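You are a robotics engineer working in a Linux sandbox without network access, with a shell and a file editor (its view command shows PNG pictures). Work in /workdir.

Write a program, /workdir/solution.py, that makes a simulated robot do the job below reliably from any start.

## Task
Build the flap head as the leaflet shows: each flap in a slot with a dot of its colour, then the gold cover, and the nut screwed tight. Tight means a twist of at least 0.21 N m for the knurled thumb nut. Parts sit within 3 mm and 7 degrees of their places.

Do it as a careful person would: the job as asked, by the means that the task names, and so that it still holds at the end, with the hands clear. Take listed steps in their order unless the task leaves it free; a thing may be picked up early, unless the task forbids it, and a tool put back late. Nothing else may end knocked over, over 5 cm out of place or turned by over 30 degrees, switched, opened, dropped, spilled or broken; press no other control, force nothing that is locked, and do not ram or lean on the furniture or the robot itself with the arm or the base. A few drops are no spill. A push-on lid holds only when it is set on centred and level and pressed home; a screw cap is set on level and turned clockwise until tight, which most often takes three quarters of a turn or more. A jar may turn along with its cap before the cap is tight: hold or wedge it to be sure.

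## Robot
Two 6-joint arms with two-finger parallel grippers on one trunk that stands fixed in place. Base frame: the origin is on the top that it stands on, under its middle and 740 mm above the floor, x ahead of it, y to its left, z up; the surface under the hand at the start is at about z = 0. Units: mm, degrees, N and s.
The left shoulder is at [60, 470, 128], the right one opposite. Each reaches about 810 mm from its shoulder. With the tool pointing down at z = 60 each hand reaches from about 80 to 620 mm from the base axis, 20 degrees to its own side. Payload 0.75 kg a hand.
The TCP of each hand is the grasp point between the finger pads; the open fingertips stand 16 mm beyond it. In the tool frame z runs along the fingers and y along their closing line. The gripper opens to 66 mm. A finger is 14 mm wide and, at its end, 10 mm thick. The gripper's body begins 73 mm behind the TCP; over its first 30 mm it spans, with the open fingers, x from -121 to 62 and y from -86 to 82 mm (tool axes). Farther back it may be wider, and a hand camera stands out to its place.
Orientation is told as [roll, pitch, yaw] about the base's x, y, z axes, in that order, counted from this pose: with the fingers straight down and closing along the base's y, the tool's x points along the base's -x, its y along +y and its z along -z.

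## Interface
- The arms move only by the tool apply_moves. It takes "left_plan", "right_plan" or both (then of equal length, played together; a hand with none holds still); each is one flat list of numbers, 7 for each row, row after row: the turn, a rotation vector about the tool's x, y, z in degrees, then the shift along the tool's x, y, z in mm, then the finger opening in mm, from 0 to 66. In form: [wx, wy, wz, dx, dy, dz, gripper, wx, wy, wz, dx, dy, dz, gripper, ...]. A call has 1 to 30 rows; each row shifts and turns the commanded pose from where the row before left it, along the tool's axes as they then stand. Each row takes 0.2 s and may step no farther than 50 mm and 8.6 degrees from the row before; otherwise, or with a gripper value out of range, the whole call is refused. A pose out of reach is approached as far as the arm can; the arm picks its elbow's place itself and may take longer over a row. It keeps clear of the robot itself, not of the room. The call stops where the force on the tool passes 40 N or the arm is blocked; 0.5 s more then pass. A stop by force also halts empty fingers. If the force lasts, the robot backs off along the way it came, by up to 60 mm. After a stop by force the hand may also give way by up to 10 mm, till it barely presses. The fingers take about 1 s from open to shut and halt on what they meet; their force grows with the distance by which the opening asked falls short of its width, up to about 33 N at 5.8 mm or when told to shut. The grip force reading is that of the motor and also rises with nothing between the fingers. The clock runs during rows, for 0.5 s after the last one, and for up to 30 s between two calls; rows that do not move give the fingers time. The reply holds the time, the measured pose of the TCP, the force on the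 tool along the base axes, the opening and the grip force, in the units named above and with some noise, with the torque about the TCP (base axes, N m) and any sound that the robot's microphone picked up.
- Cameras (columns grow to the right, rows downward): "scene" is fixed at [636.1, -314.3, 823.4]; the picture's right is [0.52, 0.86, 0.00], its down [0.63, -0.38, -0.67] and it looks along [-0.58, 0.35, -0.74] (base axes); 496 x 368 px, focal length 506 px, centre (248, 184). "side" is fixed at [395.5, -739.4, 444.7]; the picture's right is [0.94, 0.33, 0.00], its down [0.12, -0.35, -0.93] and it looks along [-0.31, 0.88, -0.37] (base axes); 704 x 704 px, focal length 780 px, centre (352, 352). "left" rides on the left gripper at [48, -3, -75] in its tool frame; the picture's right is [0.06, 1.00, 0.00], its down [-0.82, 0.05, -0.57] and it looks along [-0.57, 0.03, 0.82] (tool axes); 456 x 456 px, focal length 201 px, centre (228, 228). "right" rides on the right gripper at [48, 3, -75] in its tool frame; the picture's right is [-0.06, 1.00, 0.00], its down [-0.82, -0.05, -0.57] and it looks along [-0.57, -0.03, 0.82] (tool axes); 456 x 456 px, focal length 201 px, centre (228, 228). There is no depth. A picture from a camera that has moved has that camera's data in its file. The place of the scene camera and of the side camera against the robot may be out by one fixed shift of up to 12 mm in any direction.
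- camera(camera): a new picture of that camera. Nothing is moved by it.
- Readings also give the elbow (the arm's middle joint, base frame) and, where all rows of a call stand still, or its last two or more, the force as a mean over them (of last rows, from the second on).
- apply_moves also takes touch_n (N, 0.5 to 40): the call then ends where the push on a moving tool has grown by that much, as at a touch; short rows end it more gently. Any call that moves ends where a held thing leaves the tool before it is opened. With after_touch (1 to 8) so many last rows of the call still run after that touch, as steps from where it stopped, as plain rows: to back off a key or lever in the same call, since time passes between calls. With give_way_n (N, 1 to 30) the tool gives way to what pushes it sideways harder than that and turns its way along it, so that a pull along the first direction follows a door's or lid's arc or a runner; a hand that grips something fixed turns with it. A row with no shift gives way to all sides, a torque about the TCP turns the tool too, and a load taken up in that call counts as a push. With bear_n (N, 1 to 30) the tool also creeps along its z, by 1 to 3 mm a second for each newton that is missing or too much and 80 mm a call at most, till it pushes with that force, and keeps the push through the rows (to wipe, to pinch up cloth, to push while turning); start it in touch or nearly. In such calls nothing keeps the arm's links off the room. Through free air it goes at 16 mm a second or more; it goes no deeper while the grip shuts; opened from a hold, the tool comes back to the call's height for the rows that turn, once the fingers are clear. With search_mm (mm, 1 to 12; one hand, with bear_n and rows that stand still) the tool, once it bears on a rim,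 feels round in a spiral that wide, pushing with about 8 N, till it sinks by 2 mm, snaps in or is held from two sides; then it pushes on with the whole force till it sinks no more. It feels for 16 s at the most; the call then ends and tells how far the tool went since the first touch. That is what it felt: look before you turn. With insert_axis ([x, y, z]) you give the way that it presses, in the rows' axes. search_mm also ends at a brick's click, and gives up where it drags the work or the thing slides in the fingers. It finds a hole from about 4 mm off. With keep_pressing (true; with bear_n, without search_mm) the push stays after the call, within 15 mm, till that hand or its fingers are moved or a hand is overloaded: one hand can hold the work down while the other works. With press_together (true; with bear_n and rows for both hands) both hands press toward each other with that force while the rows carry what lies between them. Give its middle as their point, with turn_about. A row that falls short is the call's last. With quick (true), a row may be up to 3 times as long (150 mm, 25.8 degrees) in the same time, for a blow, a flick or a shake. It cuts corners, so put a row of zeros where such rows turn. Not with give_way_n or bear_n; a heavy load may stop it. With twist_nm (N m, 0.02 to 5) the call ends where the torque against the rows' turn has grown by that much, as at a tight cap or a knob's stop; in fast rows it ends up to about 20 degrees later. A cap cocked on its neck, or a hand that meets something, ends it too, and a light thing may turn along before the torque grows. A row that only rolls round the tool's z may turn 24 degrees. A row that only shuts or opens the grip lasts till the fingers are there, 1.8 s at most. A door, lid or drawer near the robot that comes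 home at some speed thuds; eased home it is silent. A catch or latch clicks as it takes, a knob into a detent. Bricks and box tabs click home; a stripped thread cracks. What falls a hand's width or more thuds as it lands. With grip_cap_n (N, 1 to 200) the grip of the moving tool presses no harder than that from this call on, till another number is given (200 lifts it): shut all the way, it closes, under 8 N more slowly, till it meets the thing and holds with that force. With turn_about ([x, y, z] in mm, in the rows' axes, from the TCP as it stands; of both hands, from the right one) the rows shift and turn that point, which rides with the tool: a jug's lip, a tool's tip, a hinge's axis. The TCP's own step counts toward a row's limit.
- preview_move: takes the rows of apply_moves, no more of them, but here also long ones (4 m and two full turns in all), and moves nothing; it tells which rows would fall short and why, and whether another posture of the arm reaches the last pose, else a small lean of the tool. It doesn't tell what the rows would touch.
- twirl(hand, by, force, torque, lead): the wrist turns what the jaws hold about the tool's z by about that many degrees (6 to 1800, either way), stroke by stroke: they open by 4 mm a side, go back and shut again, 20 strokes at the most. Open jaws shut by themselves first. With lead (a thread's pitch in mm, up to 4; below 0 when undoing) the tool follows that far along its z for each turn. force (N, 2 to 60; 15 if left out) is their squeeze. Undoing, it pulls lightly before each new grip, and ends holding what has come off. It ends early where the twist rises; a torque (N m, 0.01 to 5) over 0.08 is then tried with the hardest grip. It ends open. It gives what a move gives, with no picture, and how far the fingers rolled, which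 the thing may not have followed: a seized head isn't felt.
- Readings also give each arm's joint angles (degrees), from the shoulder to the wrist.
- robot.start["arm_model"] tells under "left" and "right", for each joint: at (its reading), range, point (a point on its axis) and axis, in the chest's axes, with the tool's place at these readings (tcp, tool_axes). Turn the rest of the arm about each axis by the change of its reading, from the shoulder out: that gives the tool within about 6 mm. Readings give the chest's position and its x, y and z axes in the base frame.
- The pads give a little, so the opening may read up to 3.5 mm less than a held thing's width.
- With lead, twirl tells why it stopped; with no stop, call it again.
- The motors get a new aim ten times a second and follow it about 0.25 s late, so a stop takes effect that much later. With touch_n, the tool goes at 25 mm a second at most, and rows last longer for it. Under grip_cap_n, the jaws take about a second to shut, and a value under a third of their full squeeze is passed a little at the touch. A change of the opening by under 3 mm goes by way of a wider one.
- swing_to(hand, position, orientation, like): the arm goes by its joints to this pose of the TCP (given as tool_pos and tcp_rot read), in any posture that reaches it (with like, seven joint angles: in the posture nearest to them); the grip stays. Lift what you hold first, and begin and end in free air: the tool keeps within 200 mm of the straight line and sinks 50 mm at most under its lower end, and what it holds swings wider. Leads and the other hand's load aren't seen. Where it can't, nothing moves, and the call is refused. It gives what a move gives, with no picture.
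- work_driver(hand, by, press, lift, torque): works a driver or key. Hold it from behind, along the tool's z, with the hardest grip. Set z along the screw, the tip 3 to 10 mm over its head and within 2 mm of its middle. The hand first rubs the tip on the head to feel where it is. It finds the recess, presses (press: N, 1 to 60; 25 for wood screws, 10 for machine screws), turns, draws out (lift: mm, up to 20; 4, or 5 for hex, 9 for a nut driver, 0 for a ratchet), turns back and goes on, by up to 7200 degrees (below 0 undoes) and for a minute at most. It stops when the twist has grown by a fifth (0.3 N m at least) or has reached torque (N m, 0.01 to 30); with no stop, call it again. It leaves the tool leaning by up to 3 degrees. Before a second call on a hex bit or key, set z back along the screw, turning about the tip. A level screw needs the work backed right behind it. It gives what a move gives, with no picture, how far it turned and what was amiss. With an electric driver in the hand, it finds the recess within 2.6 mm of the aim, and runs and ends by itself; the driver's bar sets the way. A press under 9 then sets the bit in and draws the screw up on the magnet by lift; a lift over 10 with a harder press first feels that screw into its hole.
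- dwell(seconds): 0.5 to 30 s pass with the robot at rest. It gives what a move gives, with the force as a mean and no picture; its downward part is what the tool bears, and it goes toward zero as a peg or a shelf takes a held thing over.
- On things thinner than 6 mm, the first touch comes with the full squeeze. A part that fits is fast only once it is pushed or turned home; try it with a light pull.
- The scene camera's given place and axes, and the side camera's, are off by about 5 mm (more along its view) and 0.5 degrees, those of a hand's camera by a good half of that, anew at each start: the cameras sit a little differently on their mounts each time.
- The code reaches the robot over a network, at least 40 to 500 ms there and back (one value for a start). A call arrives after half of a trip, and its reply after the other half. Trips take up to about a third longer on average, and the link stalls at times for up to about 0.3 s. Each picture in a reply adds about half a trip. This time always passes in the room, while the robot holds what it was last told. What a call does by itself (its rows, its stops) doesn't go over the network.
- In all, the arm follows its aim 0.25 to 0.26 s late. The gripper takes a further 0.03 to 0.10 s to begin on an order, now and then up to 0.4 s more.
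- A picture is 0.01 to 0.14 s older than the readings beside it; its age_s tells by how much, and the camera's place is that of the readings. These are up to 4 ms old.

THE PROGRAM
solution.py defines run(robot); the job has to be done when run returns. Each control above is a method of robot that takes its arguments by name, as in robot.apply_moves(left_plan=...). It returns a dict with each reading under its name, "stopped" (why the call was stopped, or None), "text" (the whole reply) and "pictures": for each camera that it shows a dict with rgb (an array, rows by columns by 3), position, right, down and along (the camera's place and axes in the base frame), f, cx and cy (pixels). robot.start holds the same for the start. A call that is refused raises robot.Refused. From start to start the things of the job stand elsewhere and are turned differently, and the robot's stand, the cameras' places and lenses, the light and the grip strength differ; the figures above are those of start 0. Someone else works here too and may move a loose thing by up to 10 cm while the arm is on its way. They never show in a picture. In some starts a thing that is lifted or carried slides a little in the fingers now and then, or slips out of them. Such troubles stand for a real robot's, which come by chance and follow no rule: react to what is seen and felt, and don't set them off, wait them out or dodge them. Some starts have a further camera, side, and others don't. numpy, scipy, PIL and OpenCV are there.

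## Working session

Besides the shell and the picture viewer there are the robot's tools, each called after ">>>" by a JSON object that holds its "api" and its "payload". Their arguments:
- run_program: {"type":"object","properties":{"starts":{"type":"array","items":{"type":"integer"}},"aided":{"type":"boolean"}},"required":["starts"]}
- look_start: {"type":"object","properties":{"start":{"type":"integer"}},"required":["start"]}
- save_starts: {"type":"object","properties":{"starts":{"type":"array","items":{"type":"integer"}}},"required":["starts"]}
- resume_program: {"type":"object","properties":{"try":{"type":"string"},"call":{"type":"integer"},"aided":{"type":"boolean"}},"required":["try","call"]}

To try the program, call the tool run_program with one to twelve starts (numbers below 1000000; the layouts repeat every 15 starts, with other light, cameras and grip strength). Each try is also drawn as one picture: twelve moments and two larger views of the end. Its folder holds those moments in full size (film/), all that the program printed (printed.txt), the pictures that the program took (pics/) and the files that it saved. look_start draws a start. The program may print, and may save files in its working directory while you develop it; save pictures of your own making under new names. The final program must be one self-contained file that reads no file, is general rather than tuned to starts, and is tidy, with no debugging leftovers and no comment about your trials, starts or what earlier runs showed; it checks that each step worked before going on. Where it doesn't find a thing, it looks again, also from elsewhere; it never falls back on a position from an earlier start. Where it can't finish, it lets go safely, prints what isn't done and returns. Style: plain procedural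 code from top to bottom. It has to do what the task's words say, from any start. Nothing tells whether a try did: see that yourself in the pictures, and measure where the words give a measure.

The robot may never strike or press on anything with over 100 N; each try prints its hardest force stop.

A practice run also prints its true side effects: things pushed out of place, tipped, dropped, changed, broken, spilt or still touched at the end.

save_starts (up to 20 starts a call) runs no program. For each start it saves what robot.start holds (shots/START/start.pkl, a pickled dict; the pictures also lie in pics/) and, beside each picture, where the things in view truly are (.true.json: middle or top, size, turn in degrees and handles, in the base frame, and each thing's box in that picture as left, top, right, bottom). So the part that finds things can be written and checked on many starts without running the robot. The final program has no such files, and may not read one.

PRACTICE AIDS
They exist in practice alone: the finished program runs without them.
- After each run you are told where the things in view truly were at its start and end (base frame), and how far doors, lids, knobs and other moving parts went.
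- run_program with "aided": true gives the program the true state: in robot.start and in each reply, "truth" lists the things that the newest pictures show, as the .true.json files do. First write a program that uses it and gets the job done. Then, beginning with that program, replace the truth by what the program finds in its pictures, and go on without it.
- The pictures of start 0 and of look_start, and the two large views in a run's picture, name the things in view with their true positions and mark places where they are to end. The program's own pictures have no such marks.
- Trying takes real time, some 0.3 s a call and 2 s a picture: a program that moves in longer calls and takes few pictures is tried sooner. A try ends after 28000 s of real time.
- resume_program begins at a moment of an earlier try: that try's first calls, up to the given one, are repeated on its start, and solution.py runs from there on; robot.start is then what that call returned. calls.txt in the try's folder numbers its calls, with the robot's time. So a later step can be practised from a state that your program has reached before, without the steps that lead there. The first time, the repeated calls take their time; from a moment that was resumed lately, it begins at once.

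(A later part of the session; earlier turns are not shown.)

```bash
cd /workdir && cat src/75_handling.py src/80_flaps.py src/85_cover_nut.py src/90_run.py; cat tmp/dev.py tmp/ed.py tmp/r.sh tmp/show.py tmp/lib.py tmp/build.sh
```

```text
# ---------------------------------------------------------------- picking parts up and setting them in

def hardship(arm, poses, gap):
    """How badly these poses of the tool suit the arm; 1 or more where one of them cannot be taken."""
    worst = 0.0
    for pose in poses:
        joints = joints_for(arm, pose)
        worst = max(worst, np.exp(-(clearance(arm, pose, gap) - 6) / 6), np.exp(-(joints[2] - 24) / 7),
                    np.exp(-(spare_angle(joints - [0, 0, joints[2] - 90, 0, 0, 0]) + 1) / 2))
    return worst


def middle_of(thing):
    return carry(thing["pose"], thing["part"]["middle"])


def levelled(thing):
    """A thing's pose as it rests exactly in its stance, about its middle."""
    tilt = STANCES[thing["stance"]][0]
    flat = thing["pose"] @ inv(tilt)
    return shift(*middle_of(thing)) @ rz(heading(flat[:, 0])) @ tilt @ shift(*-thing["part"]["middle"])


def seated_bodies(job, arm):
    """The hub and the flaps in it, as bodies that cover a part of a picture."""
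    bodies = [prism(ring(HUB_RADIUS + 7, 12), PLATE_TOP + 20, HUB_TOP + 2)]
    bodies += [carry(seat(slot), block(0, FLAP_LENGTH + 4, PAD_HALF + 4, -3, FLAP_HEIGHT + 3))
               for slot in job["filled"]]
    return [carry(arm["hub"], body) for body in bodies]


def find_part(job, arm, view, part):
    if part is COVER or part is NUT:
        return find_round(view, part)
    return find_flaps(view, part["kind"], seated_bodies(job, arm))


def seek(job, part):
    """Looks for loose parts of a kind, with one hand after the other. Returns an arm and what it found."""
    for chosen in (slice(0, 2), slice(2, None)):
        for arm in sorted(job["arms"], key=lambda arm: arm["parked"]):
            take_turn(job, arm)
            rise(arm, 135)
            for pose in survey_poses(arm)[chosen]:
                travel(arm, pose)
                things = find_part(job, arm, look(arm), part)
                things = [thing for thing in things if arm["side"] * middle_of(thing)[1] > -20]
                log("seek", part["name"], arm["name"], [(t["stance"], round(float(t["score"]), 2), middle_of(t)) for t in things])
                if things:
                    return arm, things
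    return None, []


def see_held(arm, view, part, held):
    """The pose on the tool of the part that it holds, or None if no such part is seen."""
    pivot = inv(held)[:3, 3]
    best, best_share = None, 0.5
    for dx, dz, tip in [(dx, dz, tip) for tip in (0, -8, 8, -18, 18) for dz in (0, -4, -9, 4) for dx in (0, -4, 4)]:
        guess = arm["pose"] @ held @ shift(*pivot) @ ry(tip) @ shift(*(np.array([dx, 0, dz]) - pivot))
        pose, share = fit_outline(view, guess, part["outline"], part["solids"], [7, 5, 3, 2, 2], guess,
                                  [0.7, 4, 0.7, 2, 0.5, 2], pivot)
        if share > best_share:
            best, best_share = inv(arm["pose"]) @ pose, share
        if best_share > 0.8:
            break
    return best


def holds(arm, width):
    return -5 < arm["gap"] - width < 3


def see_again(view, thing):
    """Refines a thing's pose from a closer picture; tells whether it is still there."""
    part, level = thing["part"], levelled(thing)
    spread = np.r_[np.abs(STANCES[thing["stance"]][0][:3, :3].T @ [1, 1, 3]), 3, 3, 3]
    best, best_share = None, 0.55
    for aside in np.vstack([np.zeros(3), ring(4, 6), ring(8, 8), ring(4, 4, 5), ring(4, 4, -5)]):
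        pose, share = fit_outline(view, shift(*aside) @ thing["pose"], part["outline"], part["solids"],
                                  [7, 5, 4, 3, 2], shift(*aside) @ level, spread, part["middle"])
        if share > best_share:
            best, best_share = pose, share
        if best_share > 0.78:
            break
    log("   pick", round(best_share, 2), None if best is None else as_step(inv(thing["pose"]) @ best))
    if best is not None:
        thing["pose"] = best
    return best is not None


def pick(arm, thing, grasp, opening, width):
    """Picks a thing up, watching it on the way down. Returns its pose on the tool, or None."""
    part = thing["part"]
    arm["grip"] = opening
    travel(arm, shift(0, 0, 85) @ levelled(thing) @ grasp)
    for up, within in ((45, 8), (24, 3), (0, 1.5)):
        settle(arm, shift(0, 0, up) @ levelled(thing) @ grasp, within)
        if not see_again(look(arm), thing):
            rise(arm, 125)
            return None
    held = inv(arm["pose"]) @ thing["pose"]
    set_grip(arm, 0, 2)
    log("   gap", arm["gap"], arm["reply"][arm["name"] + "_grasp_force"], as_step(grasp @ held))
    rise(arm, 125)
    centred = shift(0, -carry(held, part["middle"])[1], 0) @ held
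    seen = see_held(arm, look(arm), part, centred) if holds(arm, width) else None
    log("   held", None if seen is None else as_step(inv(centred) @ seen))
    return seen


def see_both(job, arm, part, held):
    """Updates the hub from a new picture and returns the held part's pose on the tool, or None."""
    view = look(arm)
    held = see_held(arm, view, part, held) if holds(arm, part["width"]) else None
    if held is not None:
        view["hidden_by"] = view["hidden_by"] + moved_solids(arm["pose"] @ held, part["solids"])
        hub, share = fit_hub(job, view, arm["hub"])
        log("   hub", round(share, 2), as_step(shift(0, 0, -HUB_TOP) @ inv(arm["hub"]) @ hub @ shift(0, 0, HUB_TOP)))
        if share > 0.5:
            arm["hub"] = hub
    return held


def offset(arm, held, place):
    """Where the held part is, along the base's axes, from a place that is given in the hub's frame."""
    return (arm["pose"] @ held)[:3, 3] - (arm["hub"] @ place)[:3, 3]


def enter(job, arm, part, held, mouth):
    """Brings the held part a little way in past the pose, in the hub's frame, at which it meets its rim.

    Returns its pose on the tool, or None if it was lost or would not go in.
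    """
    for _ in range(3):
        settle(arm, arm["hub"] @ shift(0, 0, 14) @ mouth @ inv(held), 2.5)
        held = see_both(job, arm, part, held)
        if held is None:
            return None
        fix, free = np.zeros(3), max(upward_force(arm), 3)
        for attempt in range(4):
            if attempt < 3:
                land(arm, shift(*fix) @ arm["hub"] @ shift(0, 0, -6.5) @ mouth @ inv(held), 17)
                if offset(arm, held, mouth)[2] > -2.5 and upward_force(arm) < free + 3:
                    log("   short", offset(arm, held, mouth), upward_force(arm), free)
                    nudge(arm, shift(0, 0, -4) @ arm["pose"])
            else:
                feel_for_hole(arm)
            miss = offset(arm, held, mouth)
            log("   land", attempt, miss, arm["reply"][arm["name"] + "_ft_force"], arm["reply"]["stopped"])
            if not holds(arm, part["width"]):
                return None
            if miss[2] < -2.5:
                return held
            fix[:2] -= 0.7 * miss[:2].clip(-4, 4)
        rise(arm, arm["pose"][2, 3] + 16)
    return None


def push_home(arm, held, home):
    """Pushes the held part down to its place in the hub's frame; tells whether it got there."""
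    for beyond in (2.5, 5, 8):
        if offset(arm, held, home)[2] < 1.7:
            break
        glide(arm, arm["hub"] @ shift(0, 0, -beyond) @ home @ inv(held), False, 7)
        log("   home", offset(arm, held, home), arm["reply"][arm["name"] + "_ft_force"], arm["reply"]["stopped"])
    return offset(arm, held, home)[2] < 1.7


def sits_in_place(job, arm, part, home):
    """Looks whether a part sits at its place in the hub's frame; returns how far above it, or None."""
    view = look(arm)
    hub, share = fit_hub(job, view, arm["hub"])
    place = (hub if share > 0.5 else arm["hub"]) @ home
    others = moved_solids(shift(0, 0, -2) @ place @ inv(home), hub_scene(job["filled"])[1])
    view["hidden_by"] = view["hidden_by"] + others
    fits = [fit_outline(view, shift(0, 0, up) @ place, part["outline"], part["solids"], [4, 3, 2, 2],
                        shift(0, 0, up) @ place, [1, 1.5, 2, 0.7, 0.7, 1.5], part["middle"]) for up in (0, 5, 10, 16, 23)]
    pose, share = max(fits, key=lambda fit: fit[1] + 0.15 * (fit is fits[0]))
    miss = carry(inv(place) @ pose, part["middle"]) - part["middle"]
    log("   sits", round(share, 2), miss, turn_of(inv(place) @ pose))
    return miss[2] if share > 0.5 and norm(miss[:2]) < 3 else None


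# ---------------------------------------------------------------- the flaps

def flap_grasp(lean, spin):
    """The tool's pose in a flap's frame: on the pad, far enough out for the fingers to clear the hub."""
    depth, sin, cos = 5 - 0.13 * max(lean - 15, 0), np.sin(np.radians(lean)), np.cos(np.radians(lean))
    back = (depth + 11.8 * sin) / (cos - 0.288 * sin)
    return tool_at((12.5 + (11.8 + 0.288 * back) * cos + back * sin, 0, FLAP_HEIGHT - depth), 0, lean) @ rz(spin)


def best_grasp(arm, flap, slot):
    """The cost and the grasp that suit both the place where a flap stands and its slot.

    The camera sees more with the hand unspun, so the spun hand serves where the other cannot.
    """
    options = []
    for spin in (0, 180):
        for lean in range(-15, 31, 5):
            grasp = flap_grasp(lean, spin)
            hard = max(hardship(arm, [shift(0, 0, up) @ flap @ grasp for up in (0, 45, 110)], 30),
                       hardship(arm, [shift(0, 0, up) @ arm["hub"] @ seat(slot) @ grasp for up in (0, 30, 65)], 20))
            options.append((hard + ((lean - 10) / 60) ** 2 + spin / 500, grasp))
    return min(options, key=lambda option: option[0])


def insert_flap(job, arm, part, held, slot):
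    mouth = shift(0, 0, FLAP_HEIGHT) @ seat(slot)
    spun = inv(held)[0, 0] > 0
    travel(arm, arm["hub"] @ mouth @ shift(-55 * spun, 0, 35 + 10 * spun) @ inv(held))
    held = see_both(job, arm, part, held)
    if held is not None:
        held = enter(job, arm, part, held, mouth)
    if held is None or not push_home(arm, held, seat(slot)):
        return False
    set_grip(arm, 21, 2)
    rise(arm, 125)
    set_grip(arm, WIDE_OPEN)
    return True


def fit_flap(job, slot):
    part = FLAPS[job["colours"][slot]]
    for _ in range(4):
        arm, flaps = seek(job, part)
        flaps = [flap for flap in flaps if flap["stance"] == "upright"]
        if not flaps:
            return False
        (cost, grasp), flap = min(((best_grasp(arm, levelled(flap), slot), flap) for flap in flaps),
                                  key=lambda option: option[0][0] - option[1]["score"])
        log("SLOT", slot, part["name"], middle_of(flap), "cost", round(cost, 2), as_step(inv(DOWN) @ grasp)[:3])
        held = pick(arm, flap, grasp, 32, part["width"])
        if held is None:
            continue
        if not insert_flap(job, arm, part, held, slot):
            return False
        height = sits_in_place(job, arm, part, seat(slot))
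        job["filled"].append(slot)
        return True
    return False


# ---------------------------------------------------------------- the cover and the nut

TIGHT, TIGHTEN_TO = 0.21, 0.36
PITCH, STROKE_END = 1.5, 155.0


def easiest_yaw(arm, place, heights, gap):
    """The yaw at which the upright hand has the most room over a place, and how hard that is."""
    away = heading(place - SHOULDERS[arm["name"]])
    cost, yaw = min((hardship(arm, [tool_at([*place[:2], z], away + yaw) for z in heights], gap) + (yaw / 400) ** 2,
                     away + yaw) for yaw in range(-165, 166, 15))
    return yaw, cost


def fetch_round(job, part, height, opening):
    """Picks the cover or the nut up by its rim. Returns the arm and the part's pose on its tool."""
    for _ in range(4):
        arm, things = seek(job, part)
        if not things:
            break
        thing = things[0]
        yaw, cost = easiest_yaw(arm, middle_of(thing), (height, height + 100), opening)
        thing["pose"] = thing["pose"] @ rz(yaw - heading(thing["pose"][:, 0]))
        log("FETCH", part["name"], middle_of(thing), "cost", round(cost, 2))
        held = pick(arm, thing, tool_at((0, 0, height), 0), opening, part["width"])
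        if held is not None:
            return arm, held
    return None, None


def over_stud(job, arm, part, held):
    """Sets the held part on the stud's tip. Returns its pose on the tool and its turn on the hub."""
    yaw = easiest_yaw(arm, arm["hub"][:3, 3], (95, 160), WIDE_OPEN)[0]
    turned = rz(yaw - heading(arm["hub"][:, 0]))
    mouth = shift(0, 0, STUD_TOP) @ turned
    travel(arm, arm["hub"] @ mouth @ shift(part["width"] / 2 + 8, 0, 28) @ inv(held))
    held = see_both(job, arm, part, held)
    return None if held is None else enter(job, arm, part, held, mouth), turned


def fit_cover(job):
    arm, held = fetch_round(job, COVER, 19.0, WIDE_OPEN)
    if held is None:
        return False
    held, turned = over_stud(job, arm, COVER, held)
    if held is None or not push_home(arm, held, COVER_SEAT @ turned):
        return False
    set_grip(arm, WIDE_OPEN, 2)
    rise(arm, 135)
    height = sits_in_place(job, arm, COVER, COVER_SEAT)
    job["covered"] = True
    return True


def twist(arm):
    """The torque that the wrist's motor gives, clockwise from above."""
    return float(-read_pose(arm["name"], arm["reply"])[:3, 2] @ arm["reply"][arm["name"] + "_ft_torque"])


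def roll_to(arm, angle, sink=0.0, rows=1, **options):
    """Turns the last joint to this angle while the hand sinks a little."""
    change = joints_for(arm, shift(0, 0, -sink) @ arm["pose"]) - joints_for(arm, arm["pose"])
    change[5] = angle - arm["aim"][5]
    return play(arm, [arm["aim"] + change * (k + 1) / rows for k in range(rows)], rest=1, **options)


def grip_nut_anew(arm, angle, height):
    """Opens, rolls back to this angle and shuts round the nut. Returns the friction of the wrist."""
    set_grip(arm, 48)
    roll_to(arm, angle, arm["pose"][2, 3] - height - 2)
    friction = abs(twist(arm))
    settle(arm, arm["hub"] @ inv(placed(arm["hub"], [0, 0, 0]))
           @ tool_at((0, 0, height), heading(-arm["pose"][:, 0])), 2.0, 3)
    set_grip(arm, 0)
    return friction


def screw_nut(arm):
    """Runs the nut down stroke by stroke and tightens it. Returns the greatest twist that it took."""
    frictions, greatest = [], 0.0
    free = roll_to(arm, STROKE_END, 2, 30, twist_nm=0.15)
    for _ in range(14):
        frictions.append(grip_nut_anew(arm, -STROKE_END if free else -30, NUT_SEAT[2, 3] + 22 + 1.5 * free))
        log("   stroke", free, arm["pose"][:3, 3], arm["gap"], frictions[-1])
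        if not holds(arm, NUT["width"]):
            break
        if free:
            free = roll_to(arm, STROKE_END, PITCH, 90, twist_nm=0.15)
            log("   turned", arm["joints"][5], twist(arm), arm["pose"][:3, 3], arm["reply"]["stopped"])
            continue
        for _ in range(30):
            roll_to(arm, arm["aim"][5] + 1.5)
            greatest = max(greatest, twist(arm) - np.median(frictions))
            if greatest > TIGHTEN_TO:
                break
        log("   tight", arm["joints"][5], greatest, np.median(frictions))
        if greatest > TIGHT + 0.05:
            break
        free, greatest = True, 0.0
    set_grip(arm, 48)
    rise(arm, 140)
    return greatest


def fit_nut(job):
    arm, held = fetch_round(job, NUT, 21.5, 48)
    if held is None:
        return False
    held, turned = over_stud(job, arm, NUT, held)
    if held is None:
        return False
    glide(arm, arm["hub"] @ shift(0, 0, STUD_TOP - 9) @ turned @ inv(held), False, 4)
    greatest = screw_nut(arm)
    height = sits_in_place(job, arm, NUT, NUT_SEAT)
    return greatest > TIGHT


# ---------------------------------------------------------------- the job

def build(job):
    """Does the leaflet's steps in their order. Returns what is not done, or None."""
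    for arm in job["arms"]:
        if not find_bearings(job, arm):
            return "anything: the hub was not found"
        log("bearings", arm["name"], arm["offsets"], as_step(arm["hub"])[2:5], job["colours"])
    for colour in NAMES:
        for slot in range(9):
            if job["colours"][slot] == colour and not fit_flap(job, slot):
                return f"{9 - len(job['filled'])} of the flaps, the cover and the nut"
    if not fit_cover(job):
        return "the cover and the nut"
    if not fit_nut(job):
        return "the nut"
    return None


def run(robot):
    job = {"arms": [make_arm(robot, name) for name in ("left", "right")], "turn": None, "readings": [],
           "filled": [], "covered": False}
    missing = build(job)
    for arm in job["arms"]:
        park(arm)
    print("Not done: " + missing if missing else "The flap head is built and its nut is tight.")


import pickle
np.set_printoptions(precision=2,suppress=True,linewidth=170)
VIEWS=[]
def log(*a): print(*a)
_look=look
def look(arm):
    v=_look(arm)
    VIEWS.append({'rgb':v['rgb'].clip(0,255).astype(np.uint8),**{k:v[k] for k in ('camera','f','centre','fingers','hidden_by')},'tool':arm['pose'],'hub':arm['hub'],'gap':arm['gap'],'name':arm['name'],'joints':arm['joints'],'fits':[],'clock':arm['reply']['clock']})
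    v['n']=len(VIEWS)-1
    print('      [view %d t=%.0f]'%(v['n'],arm['reply']['clock']),end='')
    return v
_see_held=see_held
def see_held(arm,view,part,held):
    r=_see_held(arm,view,part,held)
    VIEWS[view['n']]['fits'].append(('held',None if r is None else arm['pose']@r,part['outline'],part['solids']))
    return r
_fit_hub=fit_hub
def fit_hub(job,view,guess,*a):
    r=_fit_hub(job,view,guess,*a)
    VIEWS[view['n']]['fits'].append(('hub',r[0],list(job['filled']),job['covered']))
    return r
def dump(): pickle.dump(VIEWS,open('views.pkl','wb'))
_run=run
def run(robot):
    try: _run(robot)
    finally: dump()
def edit(p,*pairs):
    p='/workdir/src/'+p
    s=open(p).read()
    for a,b in pairs:
        if isinstance(a,tuple):
            i=s.index(a[0]);j=s.index(a[1],i) if a[1] else len(s); s=s[:i]+b+s[j:]
        else:
            assert a in s,(p,a); s=s.replace(a,b)
    open(p,'w').write(s)
#!/bin/bash
# brief view of a run's prints
for f in /workdir/runs/$1_*/printed.txt; do echo "== $f"; sed 's/ *\[view \([0-9]*\) t=[0-9]*\]/#\1/g' $f | awk '
/SLOT|FETCH/ {printf "\n%s %s c=%s:", $1,$2,($0~/cost/)?substr($0,index($0,"cost")+5,4):""; next}
/ pick / { if ($0~/None/) printf " PICKFAIL(%s)",$1; else if ($3<0.68) printf " p%s(%s)",$3,$1; next}
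/ gap / {g=$3; next}
/ held / { if ($0~/None/) printf " HELDFAIL(%s)",$1; next}
/ hub / { if ($3<0.75) printf " h%s(%s)",$3,$1; next}
/ land / {printf " L"; next}
/ short / {printf " s"; next}
/ home / {printf " H"; next}
/ sits / {match($0,/\[[^]]*\]/); printf " sits %s %s",$3,substr($0,RSTART,RLENGTH); next}
/seek / { if ($0~/\[\]/) printf " -"; if ($0~/lying|on its/) printf " ODD(%s)",$1; next}
/ stroke / {printf "."; next}
/ turned / {next}
/bearings/ {next}
{printf " | %s", substr($0,1,150)} END {print "  grip",g}' | paste -sd' ' | sed 's/SLOT /\n/g; s/FETCH /\n/g' | grep -v -E '^[0-9] c=0\.[0-2][0-9]?.?: L H sits 0\.[6-9][0-9]? \[[^]]*[ -][01]\.[0-9 ]*\] *$'; done
import sys
from lib import *
run=sys.argv[1];V=pickle.load(open(f'/workdir/runs/{run}/views.pkl','rb'));idx=[int(a) for a in sys.argv[2].split(',')]
k=int(sys.argv[3]) if len(sys.argv)>3 else 2
box=[int(a) for a in sys.argv[4].split(',')] if len(sys.argv)>4 else [0,456,0,456]
ims=[]
for i in idx:
    v=V[i];v['rgb']=v['rgb'].astype(np.float32);items=[]
    for f in v['fits']:
        if f[1] is None: continue
        if f[0]=='hub': items.append((f[1],*hub_scene(*f[2:])))
        else: items.append(f[1:4])
    im=overlay(v,items,k,.8)[box[0]*k:box[1]*k,box[2]*k:box[3]*k].copy();cv2.putText(im,str(i),(5,25),0,.8,(255,0,255),2);ims.append(im)
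save('/workdir/tmp/z.png',grid(ims,min(len(ims),max(1,1850//ims[0].shape[1]))))
print(len(V))
import glob,pickle,json,time
for _f in sorted(glob.glob('/workdir/src/[0-9]*.py')): exec(compile(open(_f).read(),_f,'exec'))
np.set_printoptions(precision=2,suppress=True,linewidth=170)
from u import save,grid
def overlay(view,items,k=2,gamma=1):
    im=cv2.resize((255*(view['rgb']/255)**gamma).astype(np.uint8),None,fx=k,fy=k,interpolation=cv2.INTER_CUBIC)
    for pose,outline,solids in items:
        e=outline[visible(view,pose,outline[:,:3],solids)]
        for u,v in pixels_of(view,carry(pose,e[:,:3])): cv2.circle(im,(int((u*k-.5)*16),int((v*k-.5)*16)),12,(255,255,0),-1,cv2.LINE_AA,4)
    return im
#!/bin/bash
# usage: build.sh [extra files...]
cd /workdir && cat src/[0-9]*.py "$@" > solution.py && python -c "import ast;ast.parse(open('solution.py').read())" && wc -l solution.py
```

```bash
cd /workdir && ls runs | tr '\n' ' '; echo; ls runs/019_start2; tail -40 runs/019_start2/printed.txt; cd tmp; python show.py 019_start2 20,21,22 2 0,456,78,378
```

```text
002_start7 003_start0 004_start0 005_start0 005_start5 005_start9 006_start0 007_start0 008_start1 008_start10 008_start12 008_start4 008_start7 008_start9 009_start0 010_start0 011_start0 012_start0 013_start0 014_start0 015_start0 016_start0 017_start0 018_start0 018_start3 018_start7 019_start1 019_start2 019_start3 019_start4 019_start5 019_start7 
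calls.txt
film
film.png
pics
printed.txt
solution.py
views.pkl
   fix aim after: None
      [view 0 t=5]      [view 1 t=7]      [view 2 t=11]      [view 3 t=15]bearings left [ 0.   -0.13 -0.2  -0.97 -1.92  0.28] [ -2.83 158.71  16.96] [0, 1, 2, 0, 1, 2, 0, 1, 2]
   fix aim after: None
      [view 4 t=24]      [view 5 t=28]      [view 6 t=31]      [view 7 t=36]bearings right [ 0.   -0.12  0.02  1.38  1.23 -0.03] [ -1.75 148.44  21.8 ] [0, 1, 2, 0, 1, 2, 0, 1, 2]
      [view 8 t=39]seek red flap right [('upright', 0.6, array([  46.78, -180.14,   21.24])), ('upright', 0.59, array([ 103.71, -123.56,   20.59]))]
SLOT 0 red flap [  46.78 -180.14   21.24] cost 0.02 [ 0. -5.  0.]
      [view 9 t=46]   pick 0.87 [ 0.65 -0.98  0.09 -2.48  8.56  4.41]
      [view 10 t=48]   pick 0.89 [-0.03 -0.03 -0.32 -0.45 -0.07 -0.03]
      [view 11 t=55]   pick 0.79 [ 0.52 -0.06  0.49 -0.61  0.04 -0.63]
   gap 10.8 22.6 [ 0.48 -0.78  0.55  0.02 -1.82  0.12]
      [view 12 t=59]   held [-0.43 -0.65 -0.29  1.39  0.03  0.23]
      [view 13 t=66]   hub 1.0 [-0.29 -0.5  -0.07 -0.04  1.69 -1.19]
      [view 14 t=71]   hub 1.0 [ 0.06  0.03  0.01 -0.19  0.22  0.29]
   land 0 [0.64 3.86 0.98] [1.7, 4.8, 13.8] None
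   land 1 [-0.32  0.13 -7.91] [1.0, 2.2, 3.9] None
   home [ 0.48  0.06 -0.05] [-0.9, 3.1, 11.1] None
      [view 15 t=84]   sits 0.81 [0.33 0.04 1.2 ] [-0.01  0.3   0.74]
      [view 16 t=90]seek red flap right [('upright', 0.58, array([ 103.89, -125.22,   21.12]))]
SLOT 3 red flap [ 103.89 -125.22   21.12] cost 0.02 [ 0. -5.  0.]
      [view 17 t=97]   pick 0.81 [ 1.26 -0.78  0.11  0.25  7.35  3.9 ]
      [view 18 t=100]   pick 0.87 [-0.3  -0.21 -0.48 -0.7   0.05  0.84]
      [view 19 t=106]   pick 0.89 [ 0.39  0.14  0.44 -0.57 -0.23 -0.71]
   gap 11.3 23.1 [ 0.67 -1.04  0.54  1.74 -1.39 -1.53]
      [view 20 t=110]   held [-0.89  0.21 -0.33 -0.1  -0.14  0.06]
      [view 21 t=114]   hub 0.29 [-0.25  2.25  0.26 -1.28 -2.29  0.34]
      [view 22 t=121]   hub 0.13 [-0.63  1.89 -0.04 -0.25 -0.49 -3.71]
   land 0 [-0.84  2.26 -0.02] [0.7, 8.7, 12.7] None
   land 1 [0.45 0.12 0.02] [1.2, 7.7, 12.8] None
   land 2 [ 0.65 -0.14 -0.08] [1.4, 7.0, 12.7] None
   fix aim after: stopped in row 3 (right hand): it sank and bears again, or is held from two sides; the commanded pose is now the measured one
   land 3 [-4.6   6.23 -9.57] [0.9, 7.2, 2.3] None
   home [-6.59  6.34  8.98] [-1.7, 5.9, 12.0] None
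   home [-6.52  5.95  7.44] [-3.8, -4.6, 11.2] None
   home [-6.69  6.26  6.3 ] [-3.2, 3.5, 15.7] None
Not done: 8 of the flaps, the cover and the nut
23
```

View /workdir/tmp/z.png

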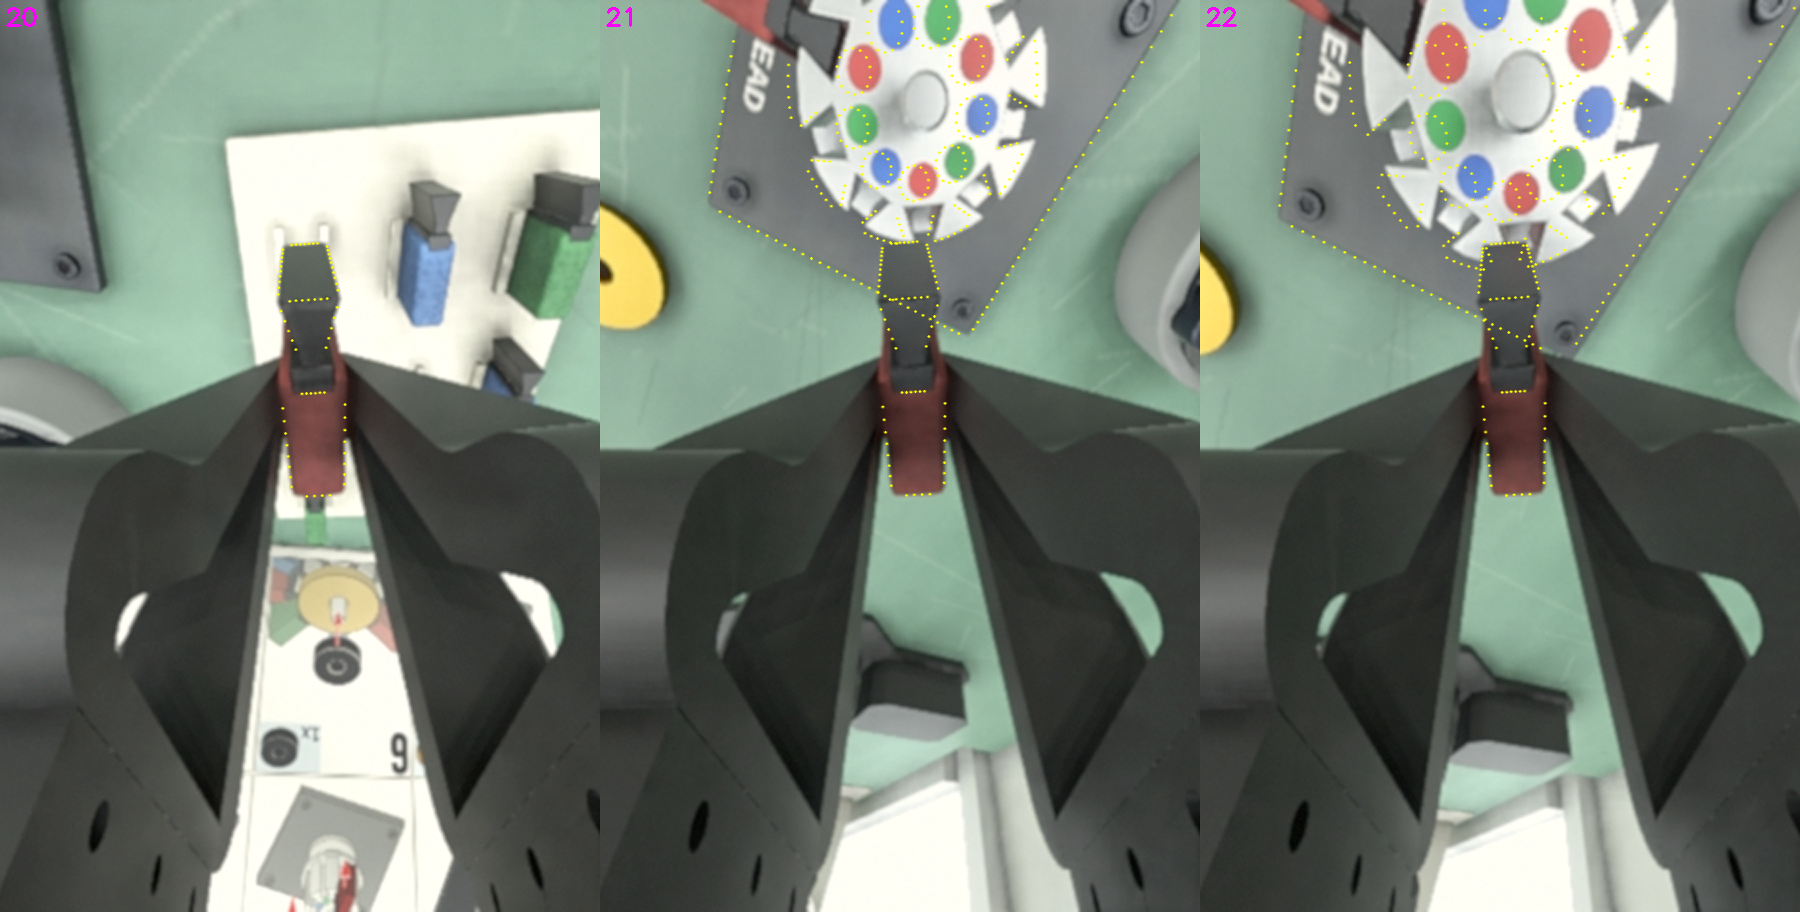

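View /workdir/start0/pics/000_scene.png

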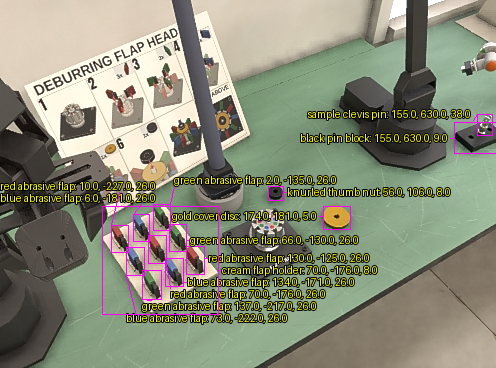

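```bash
cd /workdir && for s in 7 4 1; do echo "=== $s"; tail -16 runs/019_start$s/printed.txt | cut -c1-170; done; grep -h " home" runs/019_start{3,5,7,4}/printed.txt runs/018_*/printed.txt | cut -c1-80 | awk '{print}' | sed 's/ None//' | paste - - | head -30
```

```text
=== 7
   home [-0.58  1.48  0.44] [0.6, -3.4, 12.8] None
      [view 41 t=242]   sits 0.65 [ 0.25 -0.09  0.06] [0.05 1.15 0.99]
      [view 42 t=247]seek green flap left [('upright', 0.6, array([298.68, 121.66,  21.77])), ('upright', 0.57, array([235.61, 107.61,  23.06]))]
SLOT 4 green flap [298.68 121.66  21.77] cost 0.08 [  0. -15.   0.]
      [view 43 t=254]   pick 0.78 [ 0.33  0.19 -0.17 -3.25  5.01  3.91]
      [view 44 t=256]   pick 0.83 [ 0.03 -0.28  0.11 -0.16 -0.13  0.01]
      [view 45 t=258]   pick 0.82 [-0.27 -0.07 -0.06 -0.22  0.04 -0.47]
   gap 10.7 32.9 [-0.45 -0.19  0.13  0.28  0.78  0.45]
      [view 46 t=262]   held [ 0.39  0.4  -0.11 -0.1   0.08  0.49]
      [view 47 t=267]   hub 0.94 [-0.27 -0.08 -0.17 -0.08 -2.6   0.21]
      [view 48 t=271]   hub 0.87 [-0.02 -0.1  -0.02  0.18 -0.07 -0.23]
   land 0 [-1.9   1.07 -3.02] [0.5, -7.0, 3.6] None
   home [-2.07  0.34  2.71] [0.0, -3.3, 3.6] None
   home [-1.87 -0.12  2.8 ] [-1.6, 8.7, 2.2] None
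   home [-1.74 -0.01  2.59] [-1.1, -2.4, 9.1] None
Not done: 5 of the flaps, the cover and the nut
=== 4
   home [0.36 0.67 0.15] [-0.1, 0.1, 8.4] None
      [view 39 t=229]   sits 0.71 [-0.12 -0.09  0.67] [ 0.37 -0.75  1.37]
      [view 40 t=234]seek green flap right [('upright', 0.62, array([  16.48, -104.72,   23.5 ])), ('upright', 0.62, array([  81.16, -100.62,   25.42]))]
SLOT 4 green flap [  81.16 -100.62   25.42] cost 0.11 [  0. -15.   0.]
      [view 41 t=242]   pick 0.8 [ 1.11 -0.31  0.97 -2.22  2.97  1.44]
      [view 42 t=244]   pick 0.87 [-0.24  0.12  0.1  -0.25  0.1  -0.46]
      [view 43 t=246]   pick 0.83 [ 0.31 -0.21  0.14 -0.09 -0.2  -0.42]
   gap 10.8 33.2 [ 0.25 -0.45  0.19  0.76 -1.86 -0.31]
      [view 44 t=252]   held [-0.39  0.7  -0.08 -0.28 -0.01  0.66]
      [view 45 t=257]   hub 0.91 [-0.78  0.01 -0.23  1.23 -1.91 -0.64]
      [view 46 t=264]   hub 0.82 [ 0.   -0.09 -0.08 -0.05  0.26  0.26]
   land 0 [ 0.8  -0.14 -8.48] [1.3, 3.5, 4.1] None
   home [0.76 0.94 2.63] [2.3, 6.2, 12.2] None
   home [0.55 1.23 2.54] [0.7, 6.0, 13.8] None
   home [0.51 1.35 2.6 ] [0.7, -10.8, 10.6] None
Not done: 5 of the flaps, the cover and the nut
=== 1
   gap 10.7 32.7 [ 0.06 -0.52  0.22  0.3  -0.4  -0.92]
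      [view 36 t=181]   held [ 0.17 -0.35 -0.1   0.18  0.27  0.85]
      [view 37 t=189]   hub 0.95 [ 0.62  0.    0.05 -0.67  0.98 -0.28]
      [view 38 t=194]   hub 0.86 [-0.12  0.1  -0.06  0.22 -0.04 -0.15]
   short [0.71 0.82 0.14] 3.2 3
   land 0 [ 1.01  0.83 -0.08] [3.0, 13.1, 4.7] None
   short [ 0.72  0.61 -0.5 ] 3.1 3
   land 1 [ 0.73  0.72 -0.61] [2.9, 14.0, 4.7] None
   short [-0.15  1.62  3.8 ] 2.3 3
   land 2 [0.21 1.63 0.85] [2.2, 6.7, 4.1] None
   fix aim after: stopped in row 3 (right hand): it sank and bears again, or is held from two sides; the commanded pose is now the measured one
   land 3 [  1.12   1.23 -23.9 ] [0.9, 7.8, 1.6] None
   home [1.23 1.35 8.23] [0.8, 1.2, 14.8] None
   home [1.3  1.24 7.46] [0.2, -2.4, 16.4] None
   home [1.63 1.17 6.06] [0.5, -1.6, 17.0] None
Not done: 6 of the flaps, the cover and the nut
   home [-1.4   1.04  1.04] [0.6, 3.0, 10.3]	   home [-0.29 -0.13  0.4 ] [0.3, 4.0, 9.2]
   home [-0.03  1.17  0.86] [-0.2, 1.9, 9.4]	   home [0.17 0.93 0.48] [0.5, 1.3, 3.7]
   home [0.32 0.57 0.63] [0.8, 1.1, 5.3]	   home [-0.46  0.24  0.61] [-0.1, 7.2, 11.8]
   home [-0.45  0.85  0.32] [1.0, -2.0, 8.7]	   home [ 0.24  1.22 -0.34] [0.1, 4.5, 10.0]
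   home [-1.09  1.2   0.57] [0.0, 2.3, 7.7]	   home [-0.44  1.2   0.37] [1.2, -0.7, 3.5]
   home [-1.59 -0.12  0.27] [0.5, 5.4, 13.0]	   home [ 0.46 -0.12 -0.16] [0.9, -1.9, 7.6]
   home [1.04 1.09 0.31] [0.8, 3.2, 10.2]	   home [-0.12 -0.   -0.2 ] [-1.8, -2.1, 7.6]
   home [ 0.76  0.04 -0.05] [1.8, 1.1, 8.8]	   home [-0.07  1.01 -0.32] [0.7, 4.8, 9.2]
   home [ 0.1 -0.3  0.1] [1.4, 3.5, 13.1]	   home [-0.24  0.4  -0.88] [-0.4, -0.4, 4.7]
   home [ 0.64  0.15 -0.95] [0.9, -1.7, 5.1]	   home [-1.24  0.92 -0.59] [0.5, -4.4, 9.0]
   home [ 0.08 -0.03  0.98] [1.7, -4.3, 14.1]	   home [-0.95  1.47  2.21] [-0.7, 1.9, 7.0]
   home [-0.58  1.48  0.44] [0.6, -3.4, 12.8]	   home [-2.07  0.34  2.71] [0.0, -3.3, 3.6]
   home [-1.87 -0.12  2.8 ] [-1.6, 8.7, 2.2]	   home [-1.74 -0.01  2.59] [-1.1, -2.4, 9.1]
   home [-0.11  0.06  1.03] [0.3, 3.4, 8.9]	   home [0.09 1.75 5.16] [0.6, -3.7, 9.1]
   home [-0.09  1.69  1.03] [-0.2, -2.3, 8.7]	   home [-0.52  0.42  1.06] [-0.5, 7.8, 11.9]
   home [0.36 0.67 0.15] [-0.1, 0.1, 8.4]	   home [0.76 0.94 2.63] [2.3, 6.2, 12.2]
   home [0.55 1.23 2.54] [0.7, 6.0, 13.8]	   home [0.51 1.35 2.6 ] [0.7, -10.8, 10.6]
   home [-1.23  0.2   1.43] [0.5, 3.6, 15.0]	   home [-1.18  0.38  1.31] [-0.7, 1.4, 16.1]
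   home [-1.16  0.57  1.18] [-1.1, -0.5, 19.0]	   home [-0.31 -0.89  1.02] [0.4, 1.7, 14.3]
   home [ 0.28 -0.42  0.72] [0.9, -1.3, 8.4]	   home [-0.41  0.48  0.05] [-2.9, -13.1, 3.4]
   home [ 0.65 -0.94  0.86] [1.2, 2.4, 12.2]	   home [ 0.08  0.46 -0.32] [-0.1, 1.5, 10.1]
   home [-0.47  0.08  0.55] [-0.2, 5.7, 11.9]	   home [ 0.31 -0.51  0.63] [1.8, 3.8, 12.0]
   home [-0.2  -0.17  0.13] [0.9, 3.4, 14.4]	   home [-0.52 -1.07  0.04] [-0.6, -0.3, 4.4]
   home [-1.08  0.92  0.74] [0.5, 3.1, 11.9]	   home [-0.47  1.04  0.02] [-0.4, 6.5, 10.6]
```

```bash
cd /workdir && ls runs/019_start1/film; python -c "
from PIL import Image
import glob
for s in (1,):
    f=sorted(glob.glob(f'runs/019_start{s}/film/*'))
    print([ (x.split('/')[-1],Image.open(x).size) for x in f][-4:])
"; tail -12 runs/019_start1/calls.txt | cut -c1-220
```

```text
00_0s.png
01_21s.png
02_35s.png
03_61s.png
04_82s.png
05_93s.png
06_111s.png
07_128s.png
08_152s.png
09_181s.png
10_203s.png
11_228s.png
[('08_152s.png', (640, 400)), ('09_181s.png', (640, 400)), ('10_203s.png', (640, 400)), ('11_228s.png', (640, 400))]
113 200.2 s apply_moves
114 202.7 s apply_moves
115 203.9 s apply_moves
116 206.3 s apply_moves
117 207.6 s apply_moves
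118 214.5 s apply_moves
119 215.5 s swing_to
120 217.1 s apply_moves
121 218.7 s apply_moves
122 220.8 s apply_moves
123 222.6 s apply_moves
124 227.4 s apply_moves
```

```bash
cd /workdir/tmp; python show.py 019_start1 37,38 3 20,300,98,358; python -c "
from PIL import Image
a=Image.open('/workdir/runs/019_start1/film.png');print(a.size)
"
```

```text
39
(1280, 1000)
```

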